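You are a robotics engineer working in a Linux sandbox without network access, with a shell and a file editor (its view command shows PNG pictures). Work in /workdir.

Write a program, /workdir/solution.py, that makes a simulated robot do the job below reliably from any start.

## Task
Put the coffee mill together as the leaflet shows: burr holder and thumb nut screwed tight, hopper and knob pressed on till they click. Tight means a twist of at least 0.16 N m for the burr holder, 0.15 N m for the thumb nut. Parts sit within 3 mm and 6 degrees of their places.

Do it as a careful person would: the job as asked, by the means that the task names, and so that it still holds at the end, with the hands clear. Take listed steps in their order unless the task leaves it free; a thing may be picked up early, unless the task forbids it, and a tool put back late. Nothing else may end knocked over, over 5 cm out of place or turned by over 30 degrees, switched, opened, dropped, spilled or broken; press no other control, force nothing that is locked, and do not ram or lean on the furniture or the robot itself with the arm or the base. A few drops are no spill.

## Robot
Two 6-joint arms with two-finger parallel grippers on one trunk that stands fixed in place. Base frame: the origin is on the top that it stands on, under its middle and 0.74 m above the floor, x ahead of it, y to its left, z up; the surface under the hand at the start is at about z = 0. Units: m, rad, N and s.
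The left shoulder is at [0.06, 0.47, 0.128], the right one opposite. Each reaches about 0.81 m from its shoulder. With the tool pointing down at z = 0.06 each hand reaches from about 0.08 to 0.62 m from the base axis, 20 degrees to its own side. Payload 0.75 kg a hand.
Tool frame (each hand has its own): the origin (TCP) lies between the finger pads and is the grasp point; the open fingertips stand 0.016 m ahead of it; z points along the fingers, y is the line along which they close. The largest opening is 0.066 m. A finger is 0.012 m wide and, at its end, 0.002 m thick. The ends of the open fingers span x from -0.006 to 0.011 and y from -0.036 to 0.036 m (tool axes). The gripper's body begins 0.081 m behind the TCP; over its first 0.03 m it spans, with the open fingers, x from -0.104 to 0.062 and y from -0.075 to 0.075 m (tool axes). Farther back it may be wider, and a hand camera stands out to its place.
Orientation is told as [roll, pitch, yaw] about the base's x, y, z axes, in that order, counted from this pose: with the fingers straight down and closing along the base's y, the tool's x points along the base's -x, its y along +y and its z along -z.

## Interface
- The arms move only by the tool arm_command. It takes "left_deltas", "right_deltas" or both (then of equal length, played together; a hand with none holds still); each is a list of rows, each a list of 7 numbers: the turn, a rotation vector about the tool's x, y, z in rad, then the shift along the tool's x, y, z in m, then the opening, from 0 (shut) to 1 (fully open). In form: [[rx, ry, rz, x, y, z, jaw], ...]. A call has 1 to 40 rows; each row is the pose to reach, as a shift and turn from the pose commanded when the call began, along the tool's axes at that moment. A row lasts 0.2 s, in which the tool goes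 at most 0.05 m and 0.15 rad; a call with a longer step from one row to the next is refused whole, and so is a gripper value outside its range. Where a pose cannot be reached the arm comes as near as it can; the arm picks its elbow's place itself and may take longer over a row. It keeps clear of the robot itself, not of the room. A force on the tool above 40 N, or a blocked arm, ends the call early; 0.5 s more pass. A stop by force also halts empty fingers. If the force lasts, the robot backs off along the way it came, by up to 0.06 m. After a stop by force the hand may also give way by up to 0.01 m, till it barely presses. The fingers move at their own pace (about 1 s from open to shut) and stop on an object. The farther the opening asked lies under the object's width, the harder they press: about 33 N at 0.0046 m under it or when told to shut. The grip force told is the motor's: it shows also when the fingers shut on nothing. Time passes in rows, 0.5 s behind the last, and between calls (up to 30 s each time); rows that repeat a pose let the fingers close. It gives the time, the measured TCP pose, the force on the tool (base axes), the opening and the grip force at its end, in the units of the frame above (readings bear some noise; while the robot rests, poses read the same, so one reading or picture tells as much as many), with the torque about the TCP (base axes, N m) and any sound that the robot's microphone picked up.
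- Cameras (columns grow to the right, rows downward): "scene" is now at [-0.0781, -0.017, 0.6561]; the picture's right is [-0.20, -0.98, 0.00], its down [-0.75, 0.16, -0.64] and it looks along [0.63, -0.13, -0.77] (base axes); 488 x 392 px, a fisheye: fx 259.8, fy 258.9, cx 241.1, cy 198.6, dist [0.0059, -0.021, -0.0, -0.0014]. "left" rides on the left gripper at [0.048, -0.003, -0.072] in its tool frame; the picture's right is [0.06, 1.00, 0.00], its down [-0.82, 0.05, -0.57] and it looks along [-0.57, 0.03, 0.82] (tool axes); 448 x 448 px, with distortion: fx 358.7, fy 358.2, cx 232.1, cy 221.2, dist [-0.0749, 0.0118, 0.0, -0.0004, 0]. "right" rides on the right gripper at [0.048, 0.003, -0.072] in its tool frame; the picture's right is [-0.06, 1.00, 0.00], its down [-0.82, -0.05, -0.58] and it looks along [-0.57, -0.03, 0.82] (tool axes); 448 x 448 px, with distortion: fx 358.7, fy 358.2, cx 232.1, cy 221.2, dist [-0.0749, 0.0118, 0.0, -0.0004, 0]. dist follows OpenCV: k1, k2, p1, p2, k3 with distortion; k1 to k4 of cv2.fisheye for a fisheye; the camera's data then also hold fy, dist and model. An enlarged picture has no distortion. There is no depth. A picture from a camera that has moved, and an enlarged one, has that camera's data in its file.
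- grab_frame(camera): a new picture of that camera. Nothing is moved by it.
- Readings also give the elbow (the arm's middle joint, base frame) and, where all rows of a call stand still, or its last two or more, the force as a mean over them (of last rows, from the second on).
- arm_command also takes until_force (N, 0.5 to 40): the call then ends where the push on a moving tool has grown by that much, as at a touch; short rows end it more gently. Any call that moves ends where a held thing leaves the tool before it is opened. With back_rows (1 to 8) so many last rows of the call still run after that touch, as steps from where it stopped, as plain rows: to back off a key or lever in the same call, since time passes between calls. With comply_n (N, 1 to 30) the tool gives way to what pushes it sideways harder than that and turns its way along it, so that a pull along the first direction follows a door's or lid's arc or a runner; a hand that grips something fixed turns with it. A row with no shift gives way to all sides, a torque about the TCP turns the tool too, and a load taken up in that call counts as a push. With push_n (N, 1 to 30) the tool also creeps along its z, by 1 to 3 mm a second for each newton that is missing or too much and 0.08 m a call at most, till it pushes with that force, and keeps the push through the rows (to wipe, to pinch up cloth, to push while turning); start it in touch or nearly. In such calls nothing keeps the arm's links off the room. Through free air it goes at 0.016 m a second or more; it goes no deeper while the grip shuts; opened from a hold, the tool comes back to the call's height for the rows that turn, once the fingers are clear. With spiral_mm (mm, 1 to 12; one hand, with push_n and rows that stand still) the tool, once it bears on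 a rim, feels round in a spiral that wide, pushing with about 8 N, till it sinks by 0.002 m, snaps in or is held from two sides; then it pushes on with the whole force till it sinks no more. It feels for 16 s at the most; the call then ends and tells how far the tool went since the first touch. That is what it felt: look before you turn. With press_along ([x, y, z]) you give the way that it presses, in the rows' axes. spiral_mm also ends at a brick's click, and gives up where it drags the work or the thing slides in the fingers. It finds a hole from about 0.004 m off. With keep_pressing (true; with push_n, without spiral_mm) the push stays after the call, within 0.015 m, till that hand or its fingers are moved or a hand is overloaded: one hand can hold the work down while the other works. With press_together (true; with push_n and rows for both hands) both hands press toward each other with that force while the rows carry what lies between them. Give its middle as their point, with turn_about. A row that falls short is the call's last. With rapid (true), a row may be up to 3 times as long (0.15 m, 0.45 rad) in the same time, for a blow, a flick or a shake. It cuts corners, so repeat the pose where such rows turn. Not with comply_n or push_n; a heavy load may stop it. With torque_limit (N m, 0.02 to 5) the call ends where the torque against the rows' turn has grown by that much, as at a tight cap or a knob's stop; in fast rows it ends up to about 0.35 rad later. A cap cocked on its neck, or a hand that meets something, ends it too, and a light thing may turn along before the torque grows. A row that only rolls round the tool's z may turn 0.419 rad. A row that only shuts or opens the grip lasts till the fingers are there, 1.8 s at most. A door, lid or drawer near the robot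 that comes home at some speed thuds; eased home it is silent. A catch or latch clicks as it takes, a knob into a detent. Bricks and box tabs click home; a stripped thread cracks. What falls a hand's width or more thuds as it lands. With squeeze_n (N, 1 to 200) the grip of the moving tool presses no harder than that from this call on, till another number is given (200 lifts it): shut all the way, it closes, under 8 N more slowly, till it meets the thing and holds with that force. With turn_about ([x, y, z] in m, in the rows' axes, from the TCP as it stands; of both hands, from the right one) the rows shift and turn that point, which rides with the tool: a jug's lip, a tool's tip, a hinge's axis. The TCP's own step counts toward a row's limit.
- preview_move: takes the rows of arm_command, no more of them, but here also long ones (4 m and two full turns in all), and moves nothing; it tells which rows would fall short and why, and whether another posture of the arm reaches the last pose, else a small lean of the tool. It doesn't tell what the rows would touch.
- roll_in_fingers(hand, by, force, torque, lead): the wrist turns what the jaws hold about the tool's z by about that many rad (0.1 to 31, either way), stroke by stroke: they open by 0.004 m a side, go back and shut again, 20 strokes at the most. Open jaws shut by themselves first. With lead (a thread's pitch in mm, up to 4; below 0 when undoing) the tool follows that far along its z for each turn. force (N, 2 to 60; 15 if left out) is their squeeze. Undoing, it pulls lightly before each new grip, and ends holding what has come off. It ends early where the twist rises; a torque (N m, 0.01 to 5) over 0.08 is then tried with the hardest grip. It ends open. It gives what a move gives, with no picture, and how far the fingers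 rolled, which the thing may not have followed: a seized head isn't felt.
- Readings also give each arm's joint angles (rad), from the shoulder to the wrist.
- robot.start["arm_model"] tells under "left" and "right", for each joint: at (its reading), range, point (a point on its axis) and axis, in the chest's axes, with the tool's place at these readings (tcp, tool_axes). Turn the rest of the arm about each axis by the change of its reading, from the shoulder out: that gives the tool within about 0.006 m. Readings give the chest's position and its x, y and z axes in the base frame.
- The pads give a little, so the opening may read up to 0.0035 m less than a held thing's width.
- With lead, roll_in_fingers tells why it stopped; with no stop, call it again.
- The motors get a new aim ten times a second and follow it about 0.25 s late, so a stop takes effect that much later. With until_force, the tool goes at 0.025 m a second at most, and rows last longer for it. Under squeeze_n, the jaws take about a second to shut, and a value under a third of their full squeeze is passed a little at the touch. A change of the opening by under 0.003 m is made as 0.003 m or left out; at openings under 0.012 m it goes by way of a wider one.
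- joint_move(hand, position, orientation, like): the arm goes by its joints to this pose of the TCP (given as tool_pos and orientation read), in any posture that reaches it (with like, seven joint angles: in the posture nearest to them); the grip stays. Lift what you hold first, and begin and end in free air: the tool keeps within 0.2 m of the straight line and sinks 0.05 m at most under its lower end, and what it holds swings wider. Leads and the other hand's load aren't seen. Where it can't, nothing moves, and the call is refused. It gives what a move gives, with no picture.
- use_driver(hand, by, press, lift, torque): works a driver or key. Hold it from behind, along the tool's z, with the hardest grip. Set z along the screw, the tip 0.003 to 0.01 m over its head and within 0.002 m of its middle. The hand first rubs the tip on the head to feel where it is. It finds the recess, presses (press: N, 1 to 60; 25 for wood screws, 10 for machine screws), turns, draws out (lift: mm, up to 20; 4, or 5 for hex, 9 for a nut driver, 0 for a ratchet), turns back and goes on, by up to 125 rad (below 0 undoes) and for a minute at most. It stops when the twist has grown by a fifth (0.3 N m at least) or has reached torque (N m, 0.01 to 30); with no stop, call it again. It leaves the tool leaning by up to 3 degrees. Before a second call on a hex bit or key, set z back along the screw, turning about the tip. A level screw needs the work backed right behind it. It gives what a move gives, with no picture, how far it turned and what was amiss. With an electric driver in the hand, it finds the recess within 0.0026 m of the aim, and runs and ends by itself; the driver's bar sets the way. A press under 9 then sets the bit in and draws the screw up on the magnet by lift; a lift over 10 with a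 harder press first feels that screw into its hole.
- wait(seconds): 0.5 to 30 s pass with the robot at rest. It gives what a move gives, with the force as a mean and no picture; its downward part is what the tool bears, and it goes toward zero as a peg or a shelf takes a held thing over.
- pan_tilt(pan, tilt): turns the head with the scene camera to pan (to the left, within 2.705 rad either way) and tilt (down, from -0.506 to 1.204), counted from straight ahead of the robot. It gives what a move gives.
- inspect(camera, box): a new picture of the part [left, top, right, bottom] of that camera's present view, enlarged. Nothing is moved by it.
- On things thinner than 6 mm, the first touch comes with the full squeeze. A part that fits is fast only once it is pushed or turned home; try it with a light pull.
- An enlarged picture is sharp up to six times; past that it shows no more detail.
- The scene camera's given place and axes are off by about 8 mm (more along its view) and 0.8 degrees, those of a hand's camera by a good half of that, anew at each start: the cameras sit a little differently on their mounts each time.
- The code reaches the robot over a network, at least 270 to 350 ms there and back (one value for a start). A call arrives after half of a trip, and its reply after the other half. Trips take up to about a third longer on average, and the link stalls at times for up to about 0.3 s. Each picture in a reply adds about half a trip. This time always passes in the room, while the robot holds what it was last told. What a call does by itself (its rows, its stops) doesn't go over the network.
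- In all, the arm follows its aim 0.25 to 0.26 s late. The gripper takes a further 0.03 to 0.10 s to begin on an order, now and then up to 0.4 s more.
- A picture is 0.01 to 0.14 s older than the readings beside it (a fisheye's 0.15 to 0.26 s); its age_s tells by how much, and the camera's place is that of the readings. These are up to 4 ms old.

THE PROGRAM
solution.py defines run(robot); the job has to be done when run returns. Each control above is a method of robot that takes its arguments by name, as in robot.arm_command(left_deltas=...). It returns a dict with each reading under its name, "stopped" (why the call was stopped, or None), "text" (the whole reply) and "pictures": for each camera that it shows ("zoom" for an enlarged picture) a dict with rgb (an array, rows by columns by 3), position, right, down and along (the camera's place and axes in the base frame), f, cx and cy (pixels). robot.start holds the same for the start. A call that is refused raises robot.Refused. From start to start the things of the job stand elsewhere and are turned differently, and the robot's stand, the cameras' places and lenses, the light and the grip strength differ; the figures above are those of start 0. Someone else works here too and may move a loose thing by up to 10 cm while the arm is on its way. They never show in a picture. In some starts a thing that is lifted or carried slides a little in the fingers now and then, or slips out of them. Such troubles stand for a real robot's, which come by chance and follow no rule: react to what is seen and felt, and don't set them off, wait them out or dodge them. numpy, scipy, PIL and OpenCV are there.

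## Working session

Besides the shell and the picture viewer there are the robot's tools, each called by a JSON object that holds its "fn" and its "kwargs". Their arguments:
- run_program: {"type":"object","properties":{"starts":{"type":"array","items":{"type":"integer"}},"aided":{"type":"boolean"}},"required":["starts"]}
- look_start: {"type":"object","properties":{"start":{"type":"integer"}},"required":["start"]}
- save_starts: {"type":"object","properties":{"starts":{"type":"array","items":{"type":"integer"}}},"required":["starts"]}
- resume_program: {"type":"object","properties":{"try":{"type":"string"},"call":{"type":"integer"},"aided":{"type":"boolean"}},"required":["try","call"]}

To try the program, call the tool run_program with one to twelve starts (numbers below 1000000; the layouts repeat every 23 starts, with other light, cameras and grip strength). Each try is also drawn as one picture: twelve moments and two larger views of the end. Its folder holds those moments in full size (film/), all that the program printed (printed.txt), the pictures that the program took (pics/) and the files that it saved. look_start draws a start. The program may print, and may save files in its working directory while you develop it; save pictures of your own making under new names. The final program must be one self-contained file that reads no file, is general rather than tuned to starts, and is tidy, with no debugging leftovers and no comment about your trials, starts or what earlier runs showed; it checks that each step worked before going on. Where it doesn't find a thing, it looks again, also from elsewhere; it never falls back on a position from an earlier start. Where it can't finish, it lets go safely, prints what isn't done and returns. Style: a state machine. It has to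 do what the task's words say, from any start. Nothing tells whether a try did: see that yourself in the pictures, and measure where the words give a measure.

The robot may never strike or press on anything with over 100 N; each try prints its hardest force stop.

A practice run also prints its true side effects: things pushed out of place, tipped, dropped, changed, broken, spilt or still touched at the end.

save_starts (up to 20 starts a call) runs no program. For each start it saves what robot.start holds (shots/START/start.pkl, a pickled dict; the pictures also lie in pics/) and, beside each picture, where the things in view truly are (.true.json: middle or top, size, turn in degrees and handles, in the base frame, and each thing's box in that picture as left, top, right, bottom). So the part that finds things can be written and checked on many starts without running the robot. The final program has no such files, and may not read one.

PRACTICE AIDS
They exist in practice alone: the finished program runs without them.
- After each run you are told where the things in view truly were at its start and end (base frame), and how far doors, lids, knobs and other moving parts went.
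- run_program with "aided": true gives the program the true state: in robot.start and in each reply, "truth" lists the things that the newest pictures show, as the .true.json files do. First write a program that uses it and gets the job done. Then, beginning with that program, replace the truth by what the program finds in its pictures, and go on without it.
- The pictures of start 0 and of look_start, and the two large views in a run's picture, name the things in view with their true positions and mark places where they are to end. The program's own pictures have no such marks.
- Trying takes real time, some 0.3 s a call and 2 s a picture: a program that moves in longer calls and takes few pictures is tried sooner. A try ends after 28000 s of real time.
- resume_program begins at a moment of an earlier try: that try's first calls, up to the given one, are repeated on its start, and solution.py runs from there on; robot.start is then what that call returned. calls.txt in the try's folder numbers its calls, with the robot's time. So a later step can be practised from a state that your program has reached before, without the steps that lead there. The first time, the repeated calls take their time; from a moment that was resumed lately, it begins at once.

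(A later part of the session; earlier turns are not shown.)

```bash
cd /workdir; cat src/70_job.py
```

```text
# --------------------------------------------------------------- the job

@dataclass
class Thread:
    pitch: float  # mm
    push: float  # N, while it runs
    hold: float  # N, while it is tightened; this keeps the jar from turning on the table
    twist: float  # N m to be read at the wrist, whose own friction takes a share
    opening: float  # mm, between the strokes


THREADS = {'holder': Thread(4, 13, 20, 0.26, 62), 'nut': Thread(1, 2, 2, 0.23, 36)}
STOP_TWIST = 0.2
MOST_SETBACKS = 8
PIN = np.array([SPECS['knob'].x * MM, 0, 0])
State = Enum('State', 'START SEARCH CALIBRATE PREPARE PICK INSERT CHECK FASTEN RECOVER FINISH GIVE_UP END')


class Job:
    """The state machine. Each state is a method that gives the next state or raises Trouble."""

    def __init__(self, robot):
        self.bench = Bench(robot)
        self.finder, self.link, self.parts = Finder(self.bench), self.bench.link, self.bench.parts
        self.to_do, self.uncalibrated = list(self.parts.values()), list(self.bench.arms)
        self.worker, self.helper = self.bench.arms
        self.state, self.failed, self.setbacks, self.grip, self.fastened = State.START, None, 0, None, False

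    @property
    def part(self):
        return self.to_do[0]

    def run(self):
        while self.state is not State.END:
            dev_state(self)  #DEV
            try:
                self.state = getattr(self, self.state.name.lower())()
            except Trouble as trouble:
                print(f'{self.state.name.lower()}: {trouble}')
                dev_log(self.bench, 'TROUBLE', trouble)  #DEV
                self.setbacks += 1
                if self.state is State.GIVE_UP:
                    return
                if self.state is not State.RECOVER:
                    self.failed = self.state
                self.state = State.RECOVER if self.setbacks <= MOST_SETBACKS else State.GIVE_UP

    # States

    def start(self):
        """Takes the hands out of the head's view and finds the trays."""
        for arm in self.bench.arms:
            arm.swing(arm.q)
        for arm in self.bench.arms:
            self.bench.rest(arm)
        if self.finder.head is None:
            self.finder.aim_head()
        self.finder.find_trays()
        return State.SEARCH

    def search(self):
        """Finds the loose parts."""
        for arm in self.bench.arms:
            self.bench.rest(arm)
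        self.finder.survey()
        if self.part.shape is None:
            raise Trouble(f'the {self.part.name} is nowhere to be seen')
        return State.CALIBRATE if self.uncalibrated else State.PREPARE

    def calibrate(self):
        """Learns where each hand and its camera truly are, then picks the place to build the mill."""
        bench = self.bench
        while self.uncalibrated:
            arm = self.uncalibrated[0]
            bench.calibrate_camera(arm)
            known = [part for part in bench.loose_parts() if part.shape]
            nearest = min(known, key=lambda part: np.linalg.norm(part.pose().p - arm.shoulder)).pose().p
            group = [part for part in known if np.linalg.norm(part.pose().p - nearest) < 0.16]
            group.sort(key=lambda part: -part.width)
            middle = np.mean([part.pose().p for part in group], 0)
            for aside, down in ((0, 70), (-70, 60), (70, 60)):
                yaw = bearing(middle - arm.shoulder) + aside * DEG
                bench.travel(arm, bench.looking_pose(arm, middle, yaw, down * DEG, 0.26))
                if not bench.study(arm, group, 0.03):
                    raise Trouble(f'the {arm.side} camera shows none of the parts')
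            bench.rest(arm)
            self.uncalibrated.pop(0)
        bench.rims = self.finder.rims()
        others = cKDTree(bench.obstacles(*(arm.tool for arm in bench.arms))[:, :2])
        spots = np.array([(x, y, 0) for x in (160, 155, 150, 145) for y in range(-30, 31, 10)]) * MM
        cost = np.linalg.norm(spots - (0.16, 0, 0), axis=1) + 5 * np.maximum(0.04 - others.query(spots[:, :2])[0], 0)
        bench.spot.place(None, Pose(p=spots[cost.argmin()]), slack())
        return State.PREPARE

    def prepare(self):
        """Chooses the hand for the part; the other one watches. Nut and knob need the crank where it can get at it."""
        bench, part = self.bench, self.part
        if part.shape is None:
            return State.SEARCH
        self.worker, self.grip = bench.plan_grip(part)
        self.helper, self.fastened = bench.other(self.worker), False
        bench.watch(self.helper)
        if part.name == 'nut' and part.parent is None:
            self.aim_crank(self.parts['crank'], bearing(self.helper.shoulder - self.parts['jar'].pose().p))
        elif part.name == 'knob' and part.parent is None:
            self.aim_crank(self.parts['nut'], 0.0)
        return State.PICK

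    def pick(self):
        """Goes over the part, makes sure that nothing has been moved, and takes it."""
        bench, arm, part = self.bench, self.worker, self.part
        before = [(loose, loose.pose().p) for loose in bench.loose_parts() if loose.shape]
        arm.jaw = part.spec.opening * MM / FULL_OPENING
        bench.move(arm, bench.within_reach(arm, bench.over_part(part, self.grip, 0.04)))
        self.finder.review(arm.camera.look())
        if any(loose.shape is None for loose, _ in before):
            return State.SEARCH
        if any(np.linalg.norm(loose.pose().p - p) > 8 * MM for loose, p in before):
            return State.PREPARE
        part.taken_at = part.pose() if part.parent is None else part.taken_at
        bench.take(arm, part, self.grip)
        bench.study(arm, [part])
        return State.INSERT

    def insert(self):
        """Carries the part to the mill, lines it up with both cameras and lowers it into its place."""
        bench, arm, part, spec = self.bench, self.worker, self.part, self.part.spec
        bench.withdraw(arm)
        spin = self.choose_spin()
        bench.travel(arm, self.holding(spec.gates[0] * MM + 14 * MM, spin))
        part.loosen(slack(2, 2, 4, 4))
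        if part.name == 'crank':
            part.base.loosen(slack(spin=15))
        if not self.look():
            raise Trouble(f'the {part.name} is not to be seen in the {arm.side} hand')
        self.link.heard = ''
        for gate in spec.gates:
            self.line_up((gate + 3) * MM, spin)
            if gate != spec.gates[-1]:
                self.lower((gate - 3) * MM, spin)
        for height in between(np.array(spec.gates[-1] + 3.0), np.array(spec.rest - 0.5), 5.5)[1:]:
            self.lower(height * MM, spin)
        bench.let_go(arm, part.base)
        part.loosen(slack(0, 1.5, spec.sag / 3))
        bench.withdraw(arm)
        return State.CHECK

    def check(self):
        """Looks how the part sits, and decides whether to take it again, fasten it or go on."""
        part, spec = self.part, self.part.spec
        if part.parent is not part.base:
            return State.PREPARE
        if not self.look():
            part.forget()
            raise Trouble(f'the {part.name} is not on the mill')
        seating, done = part.seating(), self.fastened or spec.rest == spec.seat
        over = seating.p[2] - (spec.seat if done else spec.rest) * MM
        aside = np.linalg.norm(seating.p[:2]) > (0.03 if part.name == 'jar' else 2.5 * MM)
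        dev_log(self.bench, 'SEATING', part.name, done, ps(seating))  #DEV
        if self.fastened and over > 1.5 * MM:
            self.fastened = False
            raise Trouble(f'the {part.name} stands {over / MM:.1f} mm over its seat')
        if aside or over > 2.5 * MM or seating.lean > spec.sag * DEG:
            self.setbacks += 1
            return State.PREPARE if self.setbacks <= MOST_SETBACKS else State.GIVE_UP
        if not done:
            return State.FASTEN
        self.note_fitted(self.to_do.pop(0))
        self.setbacks, self.fastened = 0, False
        return State.PREPARE if self.to_do else State.FINISH

    def fasten(self):
        {'holder': self.screw, 'hopper': self.press_hopper, 'nut': self.screw_nut, 'knob': self.pinch_knob}[
            self.part.name]()
        self.fastened = True
        return State.CHECK

    def recover(self):
        """Frees the hands after a setback; only a part on its way to the mill stays in the fingers."""
        for arm in (self.worker, self.helper):
            if arm.load and self.failed is not State.INSERT:
                self.bench.let_go(arm, arm.load.base)
            elif not arm.load:
                arm.open(FULL_OPENING if arm.is_level() else max(arm.width, self.part.spec.opening * MM))
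            self.bench.withdraw(arm)
        if self.uncalibrated:
            return State.START
        if not self.to_do:
            return State.FINISH
        return State.INSERT if self.worker.load else State.CHECK

    def finish(self):
        """Takes the hands away and has a last look at the whole mill."""
        outer = [self.parts[name] for name in ('hopper', 'holder', 'jar', 'crank', 'nut', 'knob')]
        seen = set()
        for arm in (self.helper, self.worker):
            self.bench.watch(arm)
            seen.update(self.bench.study(arm, outer))
        for arm in self.bench.arms:
            self.bench.rest(arm)
        missing = [part.name for part in outer if part not in seen]
        print(f'Not seen in place at the end: {", ".join(missing)}' if missing else 'The mill is put together.')
        return State.END

    def give_up(self):
        """Says what is left to do, puts a held part back and takes the hands away."""
        print('Not done:', ', '.join(part.name for part in self.to_do) or 'the last look')
        bench, arm = self.bench, self.worker
        if arm.load and self.failed is State.INSERT:
            goal = arm.load.taken_at @ arm.load.value.inverse()
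            bench.withdraw(arm)
            bench.travel(arm, bench.within_reach(arm, goal.shifted(0.04 * UP)))
            arm.go(goal, step=0.008, push=0)
        if arm.load:
            bench.let_go(arm, None)
        for arm in (self.worker, self.helper):
            bench.withdraw(arm)
            bench.rest(arm)
        return State.END

    # Putting a part on

    def look(self, arms=None):
        """Looks at the part and at what it goes on; tells whether the part was seen."""
        parts = [self.parts[name] for name in self.part.spec.marks] + [self.part]
        return any([self.part in self.bench.study(arm, parts) for arm in arms or (self.helper, self.worker)])

    def holding(self, height, spin):
        """The tool's pose that holds the part at this height over its place."""
        return self.part.over_place(height, spin) @ self.part.value.inverse()

    def choose_spin(self):
        """The part's turn on its base at which the hand's camera looks across the helper's view."""
        spec, arm = self.part.spec, self.worker
        spins = np.arange(0, 360, spec.key or 15) * DEG
        for spin in sorted(spins, key=lambda s: self.holding(0, s).R[0, 0]):
            angles = [arm.angles_for(self.holding(height * MM, spin)) for height in (spec.gates[0] + 16, spec.seat)]
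            if all(q is not None and abs(q[5]) < ROLL_RANGE - 0.2 for q in angles):
                return spin
        raise Trouble(f'the {arm.side} hand cannot bring the {self.part.name} to the mill')

    def line_up(self, height, spin):
        for attempt in range(6):
            self.worker.go(self.holding(height, spin), step=0.01)
            self.worker.settle(self.holding(height, spin), 0.5 * MM)
            self.look()
            seating = self.part.seating()
            dev_log(self.bench, 'line_up', round(height / MM), ps(seating), 'want', round(spin / DEG))  #DEV
            error = max(np.linalg.norm(seating.p[:2]) / (0.45 * MM), seating.lean / (1.2 * DEG),
                        abs(wrap(seating.yaw - spin)) / (2 * DEG) * bool(self.part.spec.key))
            if error < 1 + 0.25 * attempt:
                return
        raise Trouble(f'the {self.part.name} will not line up')

    def lower(self, height, spin):
        self.worker.go(self.holding(height, spin), step=0.003, push=0)
        self.look([self.helper])
        dev_log(self.bench, 'lower', round(height / MM, 1), ps(self.part.seating()), dev_force(self.bench, self.worker))  #DEV
        if self.part.seating().p[2] > height + 4 * MM:
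            raise Trouble(f'the {self.part.name} does not go in')

    def note_fitted(self, part):
        """A fitted part sits true on its base; only the jar may stand anywhere, and the crank sags at first."""
        seating = part.seating()
        across, lean = {'jar': (100, 0.05), 'spindle': (0.3, 0.5), 'crank': (0.3, 20)}.get(part.name, (0.2, 0.2))
        part.tie(Pose(seating.upright().R, np.array([part.spec.x, 0, part.spec.seat]) * MM), slack(across, 0.1, lean, 90))
        part.fitted = True

    # Fastening

    def grip_for_turning(self, part, angle):
        """The grip on a part of the mill from which the wrist can best turn it clockwise by angle."""
        arm, pose = self.worker, part.pose().upright()
        spins = filter(part.may_grip, np.arange(0, 360, 5) * DEG)
        options = [(arm.angles_for(pose @ grip), grip) for grip in map(part.grip, spins)]
        options = [(q[5], grip) for q, grip in options if q is not None and abs(q[5]) < ROLL_RANGE]
        if not options:
            raise Trouble(f'the {arm.side} hand cannot reach the {part.name}')
        return min(options, key=lambda option: abs(option[0] - angle / 2))

    def take_on_mill(self, part, grip):
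        self.worker.jaw = part.spec.opening * MM / FULL_OPENING
        self.bench.move(self.worker, self.bench.over_part(part, grip, 0.02))
        self.bench.take(self.worker, part, grip)

    def aim_crank(self, handle, heading):
        """Turns the spindle, by the crank's hub or by the nut, till the crank points this way."""
        bench, arm, crank, spindle = self.bench, self.worker, self.parts['crank'], self.parts['spindle']
        for _ in range(3):
            angle = wrap(crank.pose().yaw - heading)
            if abs(angle) < 7 * DEG:
                return
            self.take_on_mill(handle, self.grip_for_turning(handle, angle)[1])
            handle.attach(spindle, slack(0.3, 0.3, 2, 2))
            before = arm.q[5]
            arm.roll(np.clip(angle, -arm.roll_left(-1), arm.roll_left(1)), 0.15, 0.12)
            spindle.nudge([0, 0, 0, 0, 0, arm.q[5] - before])
            spindle.loosen(slack(0, 0, 1, 3))
            bench.let_go(arm, spindle)
            self.note_fitted(handle)
            crank.loosen(slack(0, 0.3, 2))
            bench.withdraw(arm)
            for eye in (self.helper, arm):
                bench.study(eye, [self.parts['hopper'], crank])
        raise Trouble('the crank does not turn')

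    def screw(self):
        """Screws the part down stroke by stroke till the twist rises at its seat, and tightens it."""
        bench, arm, part, thread = self.bench, self.worker, self.part, THREADS[self.part.name]
        self.take_on_mill(part, self.grip_for_turning(part, 2 * ROLL_RANGE)[1])
        for _ in range(int((part.spec.rest - part.spec.seat) / thread.pitch) + 6):
            turns_left = (part.seating().p[2] / MM - part.spec.seat) / thread.pitch
            arm.press(thread.push)
            free = arm.roll(arm.roll_left(1) - 0.1, 0.3 if turns_left > 2 else 0.1, STOP_TWIST)
            self.parts['jar'].loosen(slack(1))
            self.parts['spindle'].shake(5)
            self.look()
            dev_log(bench, 'stroke', free, round(turns_left, 2), ps(part.seating()), dev_force(bench, arm), arm.q[5])  #DEV
            tight = not free and part.seating().p[2] < (part.spec.seat + 1.3) * MM and self.tighten(thread)
            bench.let_go(arm, part.base, thread.opening * MM)
            if tight:
                return bench.withdraw(arm)
            roll, grip = self.grip_for_turning(part, 2 * ROLL_RANGE)
            arm.roll(arm.q[5] - roll)
            bench.shut_on(arm, part, grip)
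        raise Trouble(f'the {part.name} does not come tight')

    def tighten(self, thread):
        """Winds the wrist up a little at a time till it holds the twist; tells whether it got there."""
        arm, twists = self.worker, [0.0]
        arm.press(thread.hold)
        for _ in range(int(min(0.4, arm.roll_left(1) + 0.15) / 0.015)):
            arm.roll(0.015 if twists[-1] < thread.twist else 0.002)
            twists.append(arm.twist())
            dev_log(self.bench, 'tighten', dev_force(self.bench, arm), arm.q[5])  #DEV
            if min(twists[-2:]) >= thread.twist:
                print(f'{self.part.name}: tight, {np.mean(twists[-2:]):.2f} N m at the wrist')
                return True
        return False

    def press_hopper(self):
        """Presses on the hopper's rim with the fingertips, harder and harder, till it clicks."""
        arm, part = self.worker, self.part

        def on_rim(clear):
            return hand_pose(part.pose().world((part.height + clear + TIP) * UP), self.setbacks * 0.7 % np.pi)

        arm.open(52 * MM)
        arm.go(on_rim(4 * MM))
        self.look()
        arm.settle(on_rim(2 * MM))
        arm.go(on_rim(-0.5 * MM), step=0.002, push=0)
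        for force in (8, 16, 19, 22, 25, 28, 31, 34):
            if not self.clicked():
                arm.press(force)
                dev_log(self.bench, 'press', force, dev_force(self.bench, arm), self.link.heard)  #DEV
        arm.press(0)
        self.bench.withdraw(arm)
        if not self.clicked():
            raise Trouble('the hopper has not clicked')

    def clicked(self):
        return 'snap' in self.link.heard or 'click' in self.link.heard

    def reach_crank(self, pose_at, opening, parts):
        """Brings the helper's level fingers to the crank's end; pose_at gives their pose so far short of it."""
        arm = self.helper
        arm.jaw = opening / FULL_OPENING
        self.bench.move(arm, pose_at(0.06))
        for short in (0.04, 0.032):
            if self.parts['crank'] not in self.bench.study(arm, parts):
                raise Trouble(f'the {arm.side} camera does not show the crank')
            arm.go(pose_at(short))
        arm.go(pose_at(0), step=0.008)
        self.bench.study(arm, parts)
        arm.settle(pose_at(0), 1 * MM)
        dev_miss(self.bench, arm, pose_at(0), 'level')  #DEV

    def screw_nut(self):
        """The helper's fingers stand on both sides of the crank's end, so that the spindle cannot turn along."""
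        crank = self.parts['crank']

        def beside_disc(short):
            out = crank.pose().yaw
            return level_pose(crank.pose().world(PIN + 8 * MM * UP) + short * level(out), out + np.pi, 0)

        self.reach_crank(beside_disc, 36 * MM, [self.parts['hopper'], crank])
        self.screw()
        self.helper.open(FULL_OPENING)
        self.bench.withdraw(self.helper)
        crank.loosen(slack(0, 0.5, 3))
        self.bench.watch(self.helper)

    def pinch_knob(self):
        """The helper squeezes knob and crank together between its fingers, which puts no load on the mill."""
        crank, knob, arm = self.parts['crank'], self.part, self.helper

        def round_knob(short):
            out = crank.pose().yaw + arm.sign * np.pi / 2
            middle = crank.pose().world(PIN + (knob.spec.seat * MM + knob.height + 1 * MM) / 2 * UP)
            return level_pose(middle + (short + 5 * MM) * level(out), out + np.pi, arm.sign * np.pi / 2)

        self.bench.rest(self.worker)
        self.reach_crank(round_knob, FULL_OPENING, [crank, knob])
        arm.open(0)
        dev_log(self.bench, 'pinch', arm.width, self.link.heard)  #DEV
        arm.open(FULL_OPENING)
        self.bench.withdraw(arm)
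        knob.loosen(slack(0.3, 2, 1))
        self.bench.watch(self.worker)
        if not self.clicked():
            raise Trouble('the knob has not clicked')


def run(robot):
    Job(robot).run()
```

```bash
cd /workdir; cat dev/hooks.py dev/aided.py dev/build.py dev/l dev/show.py dev/track.py dev/lib.py; nproc; free -g
```

```text
from PIL import Image
import pickle, time, os, glob, traceback
np.set_printoptions(precision=2,suppress=True,linewidth=200)
NAMES={'coffee mill jar':'jar','burr holder':'holder','mill spindle':'spindle','ring burr':'ring','mill hopper':'hopper','mill crank':'crank','thumb nut':'nut','crank knob':'knob'}
def truth_pose(t):
    p=np.array([*t['centre'][:2],t['foot_top_z'][0]]); R=about_z(t['yaw']*DEG)
    if t['name']=='mill crank': p=p-R[:,0]*0.0404
    return Pose(R,p)
def draw(view,bodies,scale=1):
    im=cv2.resize(view.rgb,None,fx=scale,fy=scale,interpolation=cv2.INTER_CUBIC)
    for b in bodies:
        if b.shape is None: continue
        _,uv,_=view.edges(b,max(2,7/scale))
        for u,v in (uv+0.5)*scale-0.5: cv2.circle(im,(int(round(u*4)),int(round(v*4))),3,(0,255,255),-1,cv2.LINE_AA,2)
    return Image.fromarray(im)
DEV=dict(calls=0,views=0,scores=[],truth={},seen={})
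def dev_log(bench,*a):
    with open('log.txt','a') as f: print(f"[{DEV['calls']:3d} {bench.link.reply['t']:6.1f}]",*a,file=f)
def ps(p):
    return f"{np.round(p.p*1000,1).tolist()} lean {np.round(np.degrees(p.axis[:2]),1).tolist()} yaw {np.degrees(p.yaw):.1f}"
class _P(pickle.Pickler):
    def persistent_id(self,o):
        if isinstance(o,type) and o.__name__ in globals() and globals()[o.__name__] is o: return ('c',o.__name__)
        if isinstance(o,State): return ('e',o.name)
        if o is DEV.get('robot') and o is not None: return ('r',)
        if isinstance(o,Spec): return ('p',[n for n,s in SPECS.items() if s is o][0])
        if isinstance(o,np.ndarray) and o.ndim==3 and o.size>100000: return ('n',)
        if isinstance(o,np.ndarray) and o.ndim==2 and o.size>100000: return ('n',)
        if isinstance(o,Shape):
            for n,s in SHAPES.items():
                if s is o: return ('s',n)
            return ('h',2*abs(o.lines[0][0][1])+0.00014)
class _U(pickle.Unpickler):
    def persistent_load(self,i):
        k=i[0]
        return globals()[i[1]] if k=='c' else SHAPES[i[1]] if k=='s' else State[i[1]] if k=='e' else SPECS[i[1]] if k=='p' else None if k=='n' else hand_shape(i[1]) if k=='h' else DEV.get('robot')
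def save(o,name):
    with open(name,'wb') as f: _P(f).dump(o)
def load(name):
    with open(name,'rb') as f: return _U(f).load()
def dev_score(part,score): DEV['scores'].append(f"{getattr(part,'name','hand')}:{score:.2f}")
def dev_view(bench,view,bodies):
    DEV['views']+=1
    tag=f"v{DEV['views']:03d}_{view.camera.name[0]}_{'-'.join(getattr(b,'name','hand') for b in bodies)}"
    os.makedirs('views',exist_ok=True)
    save((bench,view,cv2.imencode('.png',view.rgb)[1].tobytes(),dict(DEV['seen'])),'views/'+tag+'.pkl')
    dev_log(bench,'   ',tag[:6],' '.join(DEV['scores'])); DEV['scores'].clear()
def load_view(name):
    b,v,png,v_truth=load(name); v.rgb=cv2.imdecode(np.frombuffer(png,np.uint8),1); v.grain=None; v.truth=v_truth
    v.smooth=cv2.GaussianBlur(v.rgb.astype(np.float32),(0,0),0.8); return b,v
def dev_state(job):
    DEV['robot']=job.link.robot; name=job.to_do[0].name if job.to_do else '-'
    dev_log(job.bench,'STATE',job.state.name,name,job.worker.side,f'cpu {time.process_time():.0f}')
    save((job,{k:DEV[k] for k in('calls','views')}),f"cp_{DEV['calls']:04d}_{job.state.name}_{name}.pkl")
    if DEV.get('stop') and DEV['stop'](job): job.state=State.END; raise StopIteration
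def dev_miss(b,arm,g,tag=''):
    t=arm.tool.pose(); dev_log(b,'miss',tag,arm.side,(t.p-g.p)*1000,np.degrees(turn_vector(t.R@g.R.T)),dev_force(b,arm))
def dev_force(b,arm):
    r=b.link.reply; s=arm.side
    return f"F {np.round(r.get(s+'_mean force',r[s+'_wrist_force']),1).tolist()} T {r[s+'_wrist_torque']}"
_call=Link.call
def _counted(self,name,**kw):
    DEV['calls']+=1
    r=_call(self,name,**kw)
    if r.get('truth') and r.get('pictures'):
        DEV['seen']={NAMES[t['name']]:t for t in r['truth'] if t['name'] in NAMES}; DEV['truth'].update(DEV['seen'])
    with open('replies.txt','a') as f: f.write(f"--- {DEV['calls']} {name} { {k:(v if 'deltas' not in k else len(v)) for k,v in kw.items()} }\n{r['text']}\n")
    if r.get('stopped') or r.get('heard'):
        with open('log.txt','a') as f: print(f"[{DEV['calls']:3d}] stopped:",r.get('stopped'),'heard:',r.get('heard'),file=f)
    return r
Link.call=_counted
def resume(robot,run,call,state=''):
    DEV['robot']=robot
    job,d=load(sorted(glob.glob(f'/workdir/runs/{run}*/cp_{call:04d}_{state}*.pkl'),key=os.path.getmtime)[-1]); DEV.update(d)
    job.link.robot=robot
    return job
def run(robot):
    DEV['robot']=robot
    try: (resume(robot,*DEV['resume']) if 'resume' in DEV else Job(robot)).run()
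    except StopIteration: pass
def _review(self,view):
    b=self.bench; rng=np.random.default_rng(DEV['calls'])
    for part in b.loose_parts():
        t=DEV['seen'].get(part.name)
        if t is None:
            if part.shape is not None and len(view.edges(part)[0])>40 and view.camera is not self.head and not b.confirm(view,part): part.forget()
            continue
        tp=truth_pose(t)
        if part.shape is None or np.linalg.norm(tp.p-part.pose().p)>0.015:
            dev_log(b,'AIDED found',part.name,t)
            part.found(tp.shifted([*rng.normal(0,.003,2),0]),slack(5,0.2,0.1,4))
        if len(view.edges(part)[0])>20: b.confirm(view,part,(0,))
    dev_view(b,view,b.loose_parts())
Finder.review=_review
"""build.py [exp.py]  -> solution.py (dev build with hooks);  build.py final -> clean build"""
import sys,glob,re
final=len(sys.argv)>1 and sys.argv[1]=='final'
parts=[open(f).read() for f in sorted(glob.glob('/workdir/src/[0-9]*.py'))]
s=''.join(parts)
if final:
    s=''.join(l for l in s.splitlines(True) if '#DEV' not in l)
    s=re.sub(r'\n{4,}','\n\n\n',s).rstrip()+'\n'
else:
    s+='\n'+open('/workdir/dev/hooks.py').read()
    for a in sys.argv[1:]:
        s+='\n'+(open(a).read() if a.endswith('.py') else a+'\n')
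compile(s,'solution.py','exec')
open('/workdir/solution.py','w').write(s)
print(len(s.splitlines()),'lines')
#!/bin/bash
# l RUN [grep -v pattern] [width]
cat /workdir/runs/$1*/log.txt | sed 's/  */ /g' | grep -v -E "${2:-zzzz}" | cut -c1-${3:-170}
"""show.py size cols run:view[r] ...   (r = raw)"""
exec(open('/workdir/dev/lib.py').read())
from PIL import ImageDraw
size,cols=int(sys.argv[1]),int(sys.argv[2]); ims=[]
for a in sys.argv[3:]:
    d,a=a.split(':'); d=glob.glob(f'/workdir/runs/{d}')[0] if glob.glob(f'/workdir/runs/{d}') else glob.glob(f'/workdir/runs/{d}*')[0]
    n=int(''.join(c for c in a if c.isdigit())); f=glob.glob(f'{d}/views/v{n:03d}_*.pkl')[0]
    b,v=load_view(f); names=[k for k in os.path.basename(f)[:-4].split('_')[2].split('-') if k]
    bodies=[] if 'r' in a else [v.camera.parent if k=='hand' else b.parts[k] for k in names]
    if 'h' in a: bodies+=[x.tool for x in b.arms]
    v.rgb=(255*(v.rgb/255.)**0.7).astype(np.uint8)
    im=draw(v,bodies,size/v.rgb.shape[1])
    if v.pose().R[2,1]>0.8: im=im.rotate(180)
    ImageDraw.Draw(im).text((2,2),os.path.basename(d)+' '+os.path.basename(f)[:-4],fill=(255,255,0)); ims.append(im)
out=Image.new('RGB',(size*cols,size*((len(ims)+cols-1)//cols)))
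for i,im in enumerate(ims): out.paste(im,(i%cols*size,i//cols*size))
out.save('/tmp/m.png')
"""track.py run name... : truth of the parts at each view where it changed"""
exec(open('/workdir/dev/lib.py').read())
d=glob.glob(f'/workdir/runs/{sys.argv[1]}')[0]; last={}
for f in sorted(glob.glob(d+'/views/*.pkl')):
    T=load(f)[3]
    for n in sys.argv[2:]:
        if n in T:
            t=T[n]; s=np.array([*np.array(t['centre'])*1000,t['tilt'],t['yaw']/10])
            if n not in last or np.abs(s-last[n]).max()>2.5: last[n]=s; print(os.path.basename(f)[:6],n,t['centre'],t['yaw'],t['tilt'])
import glob,pickle,json,sys
exec(''.join(open(f).read() for f in sorted(glob.glob('/workdir/src/[1-8]*.py'))),globals())
exec(open('/workdir/dev/hooks.py').read(),globals())
2
               total        used        free      shared  buff/cache   available
Mem:               3           0           3           0           0           3
Swap:              0           0           0
```

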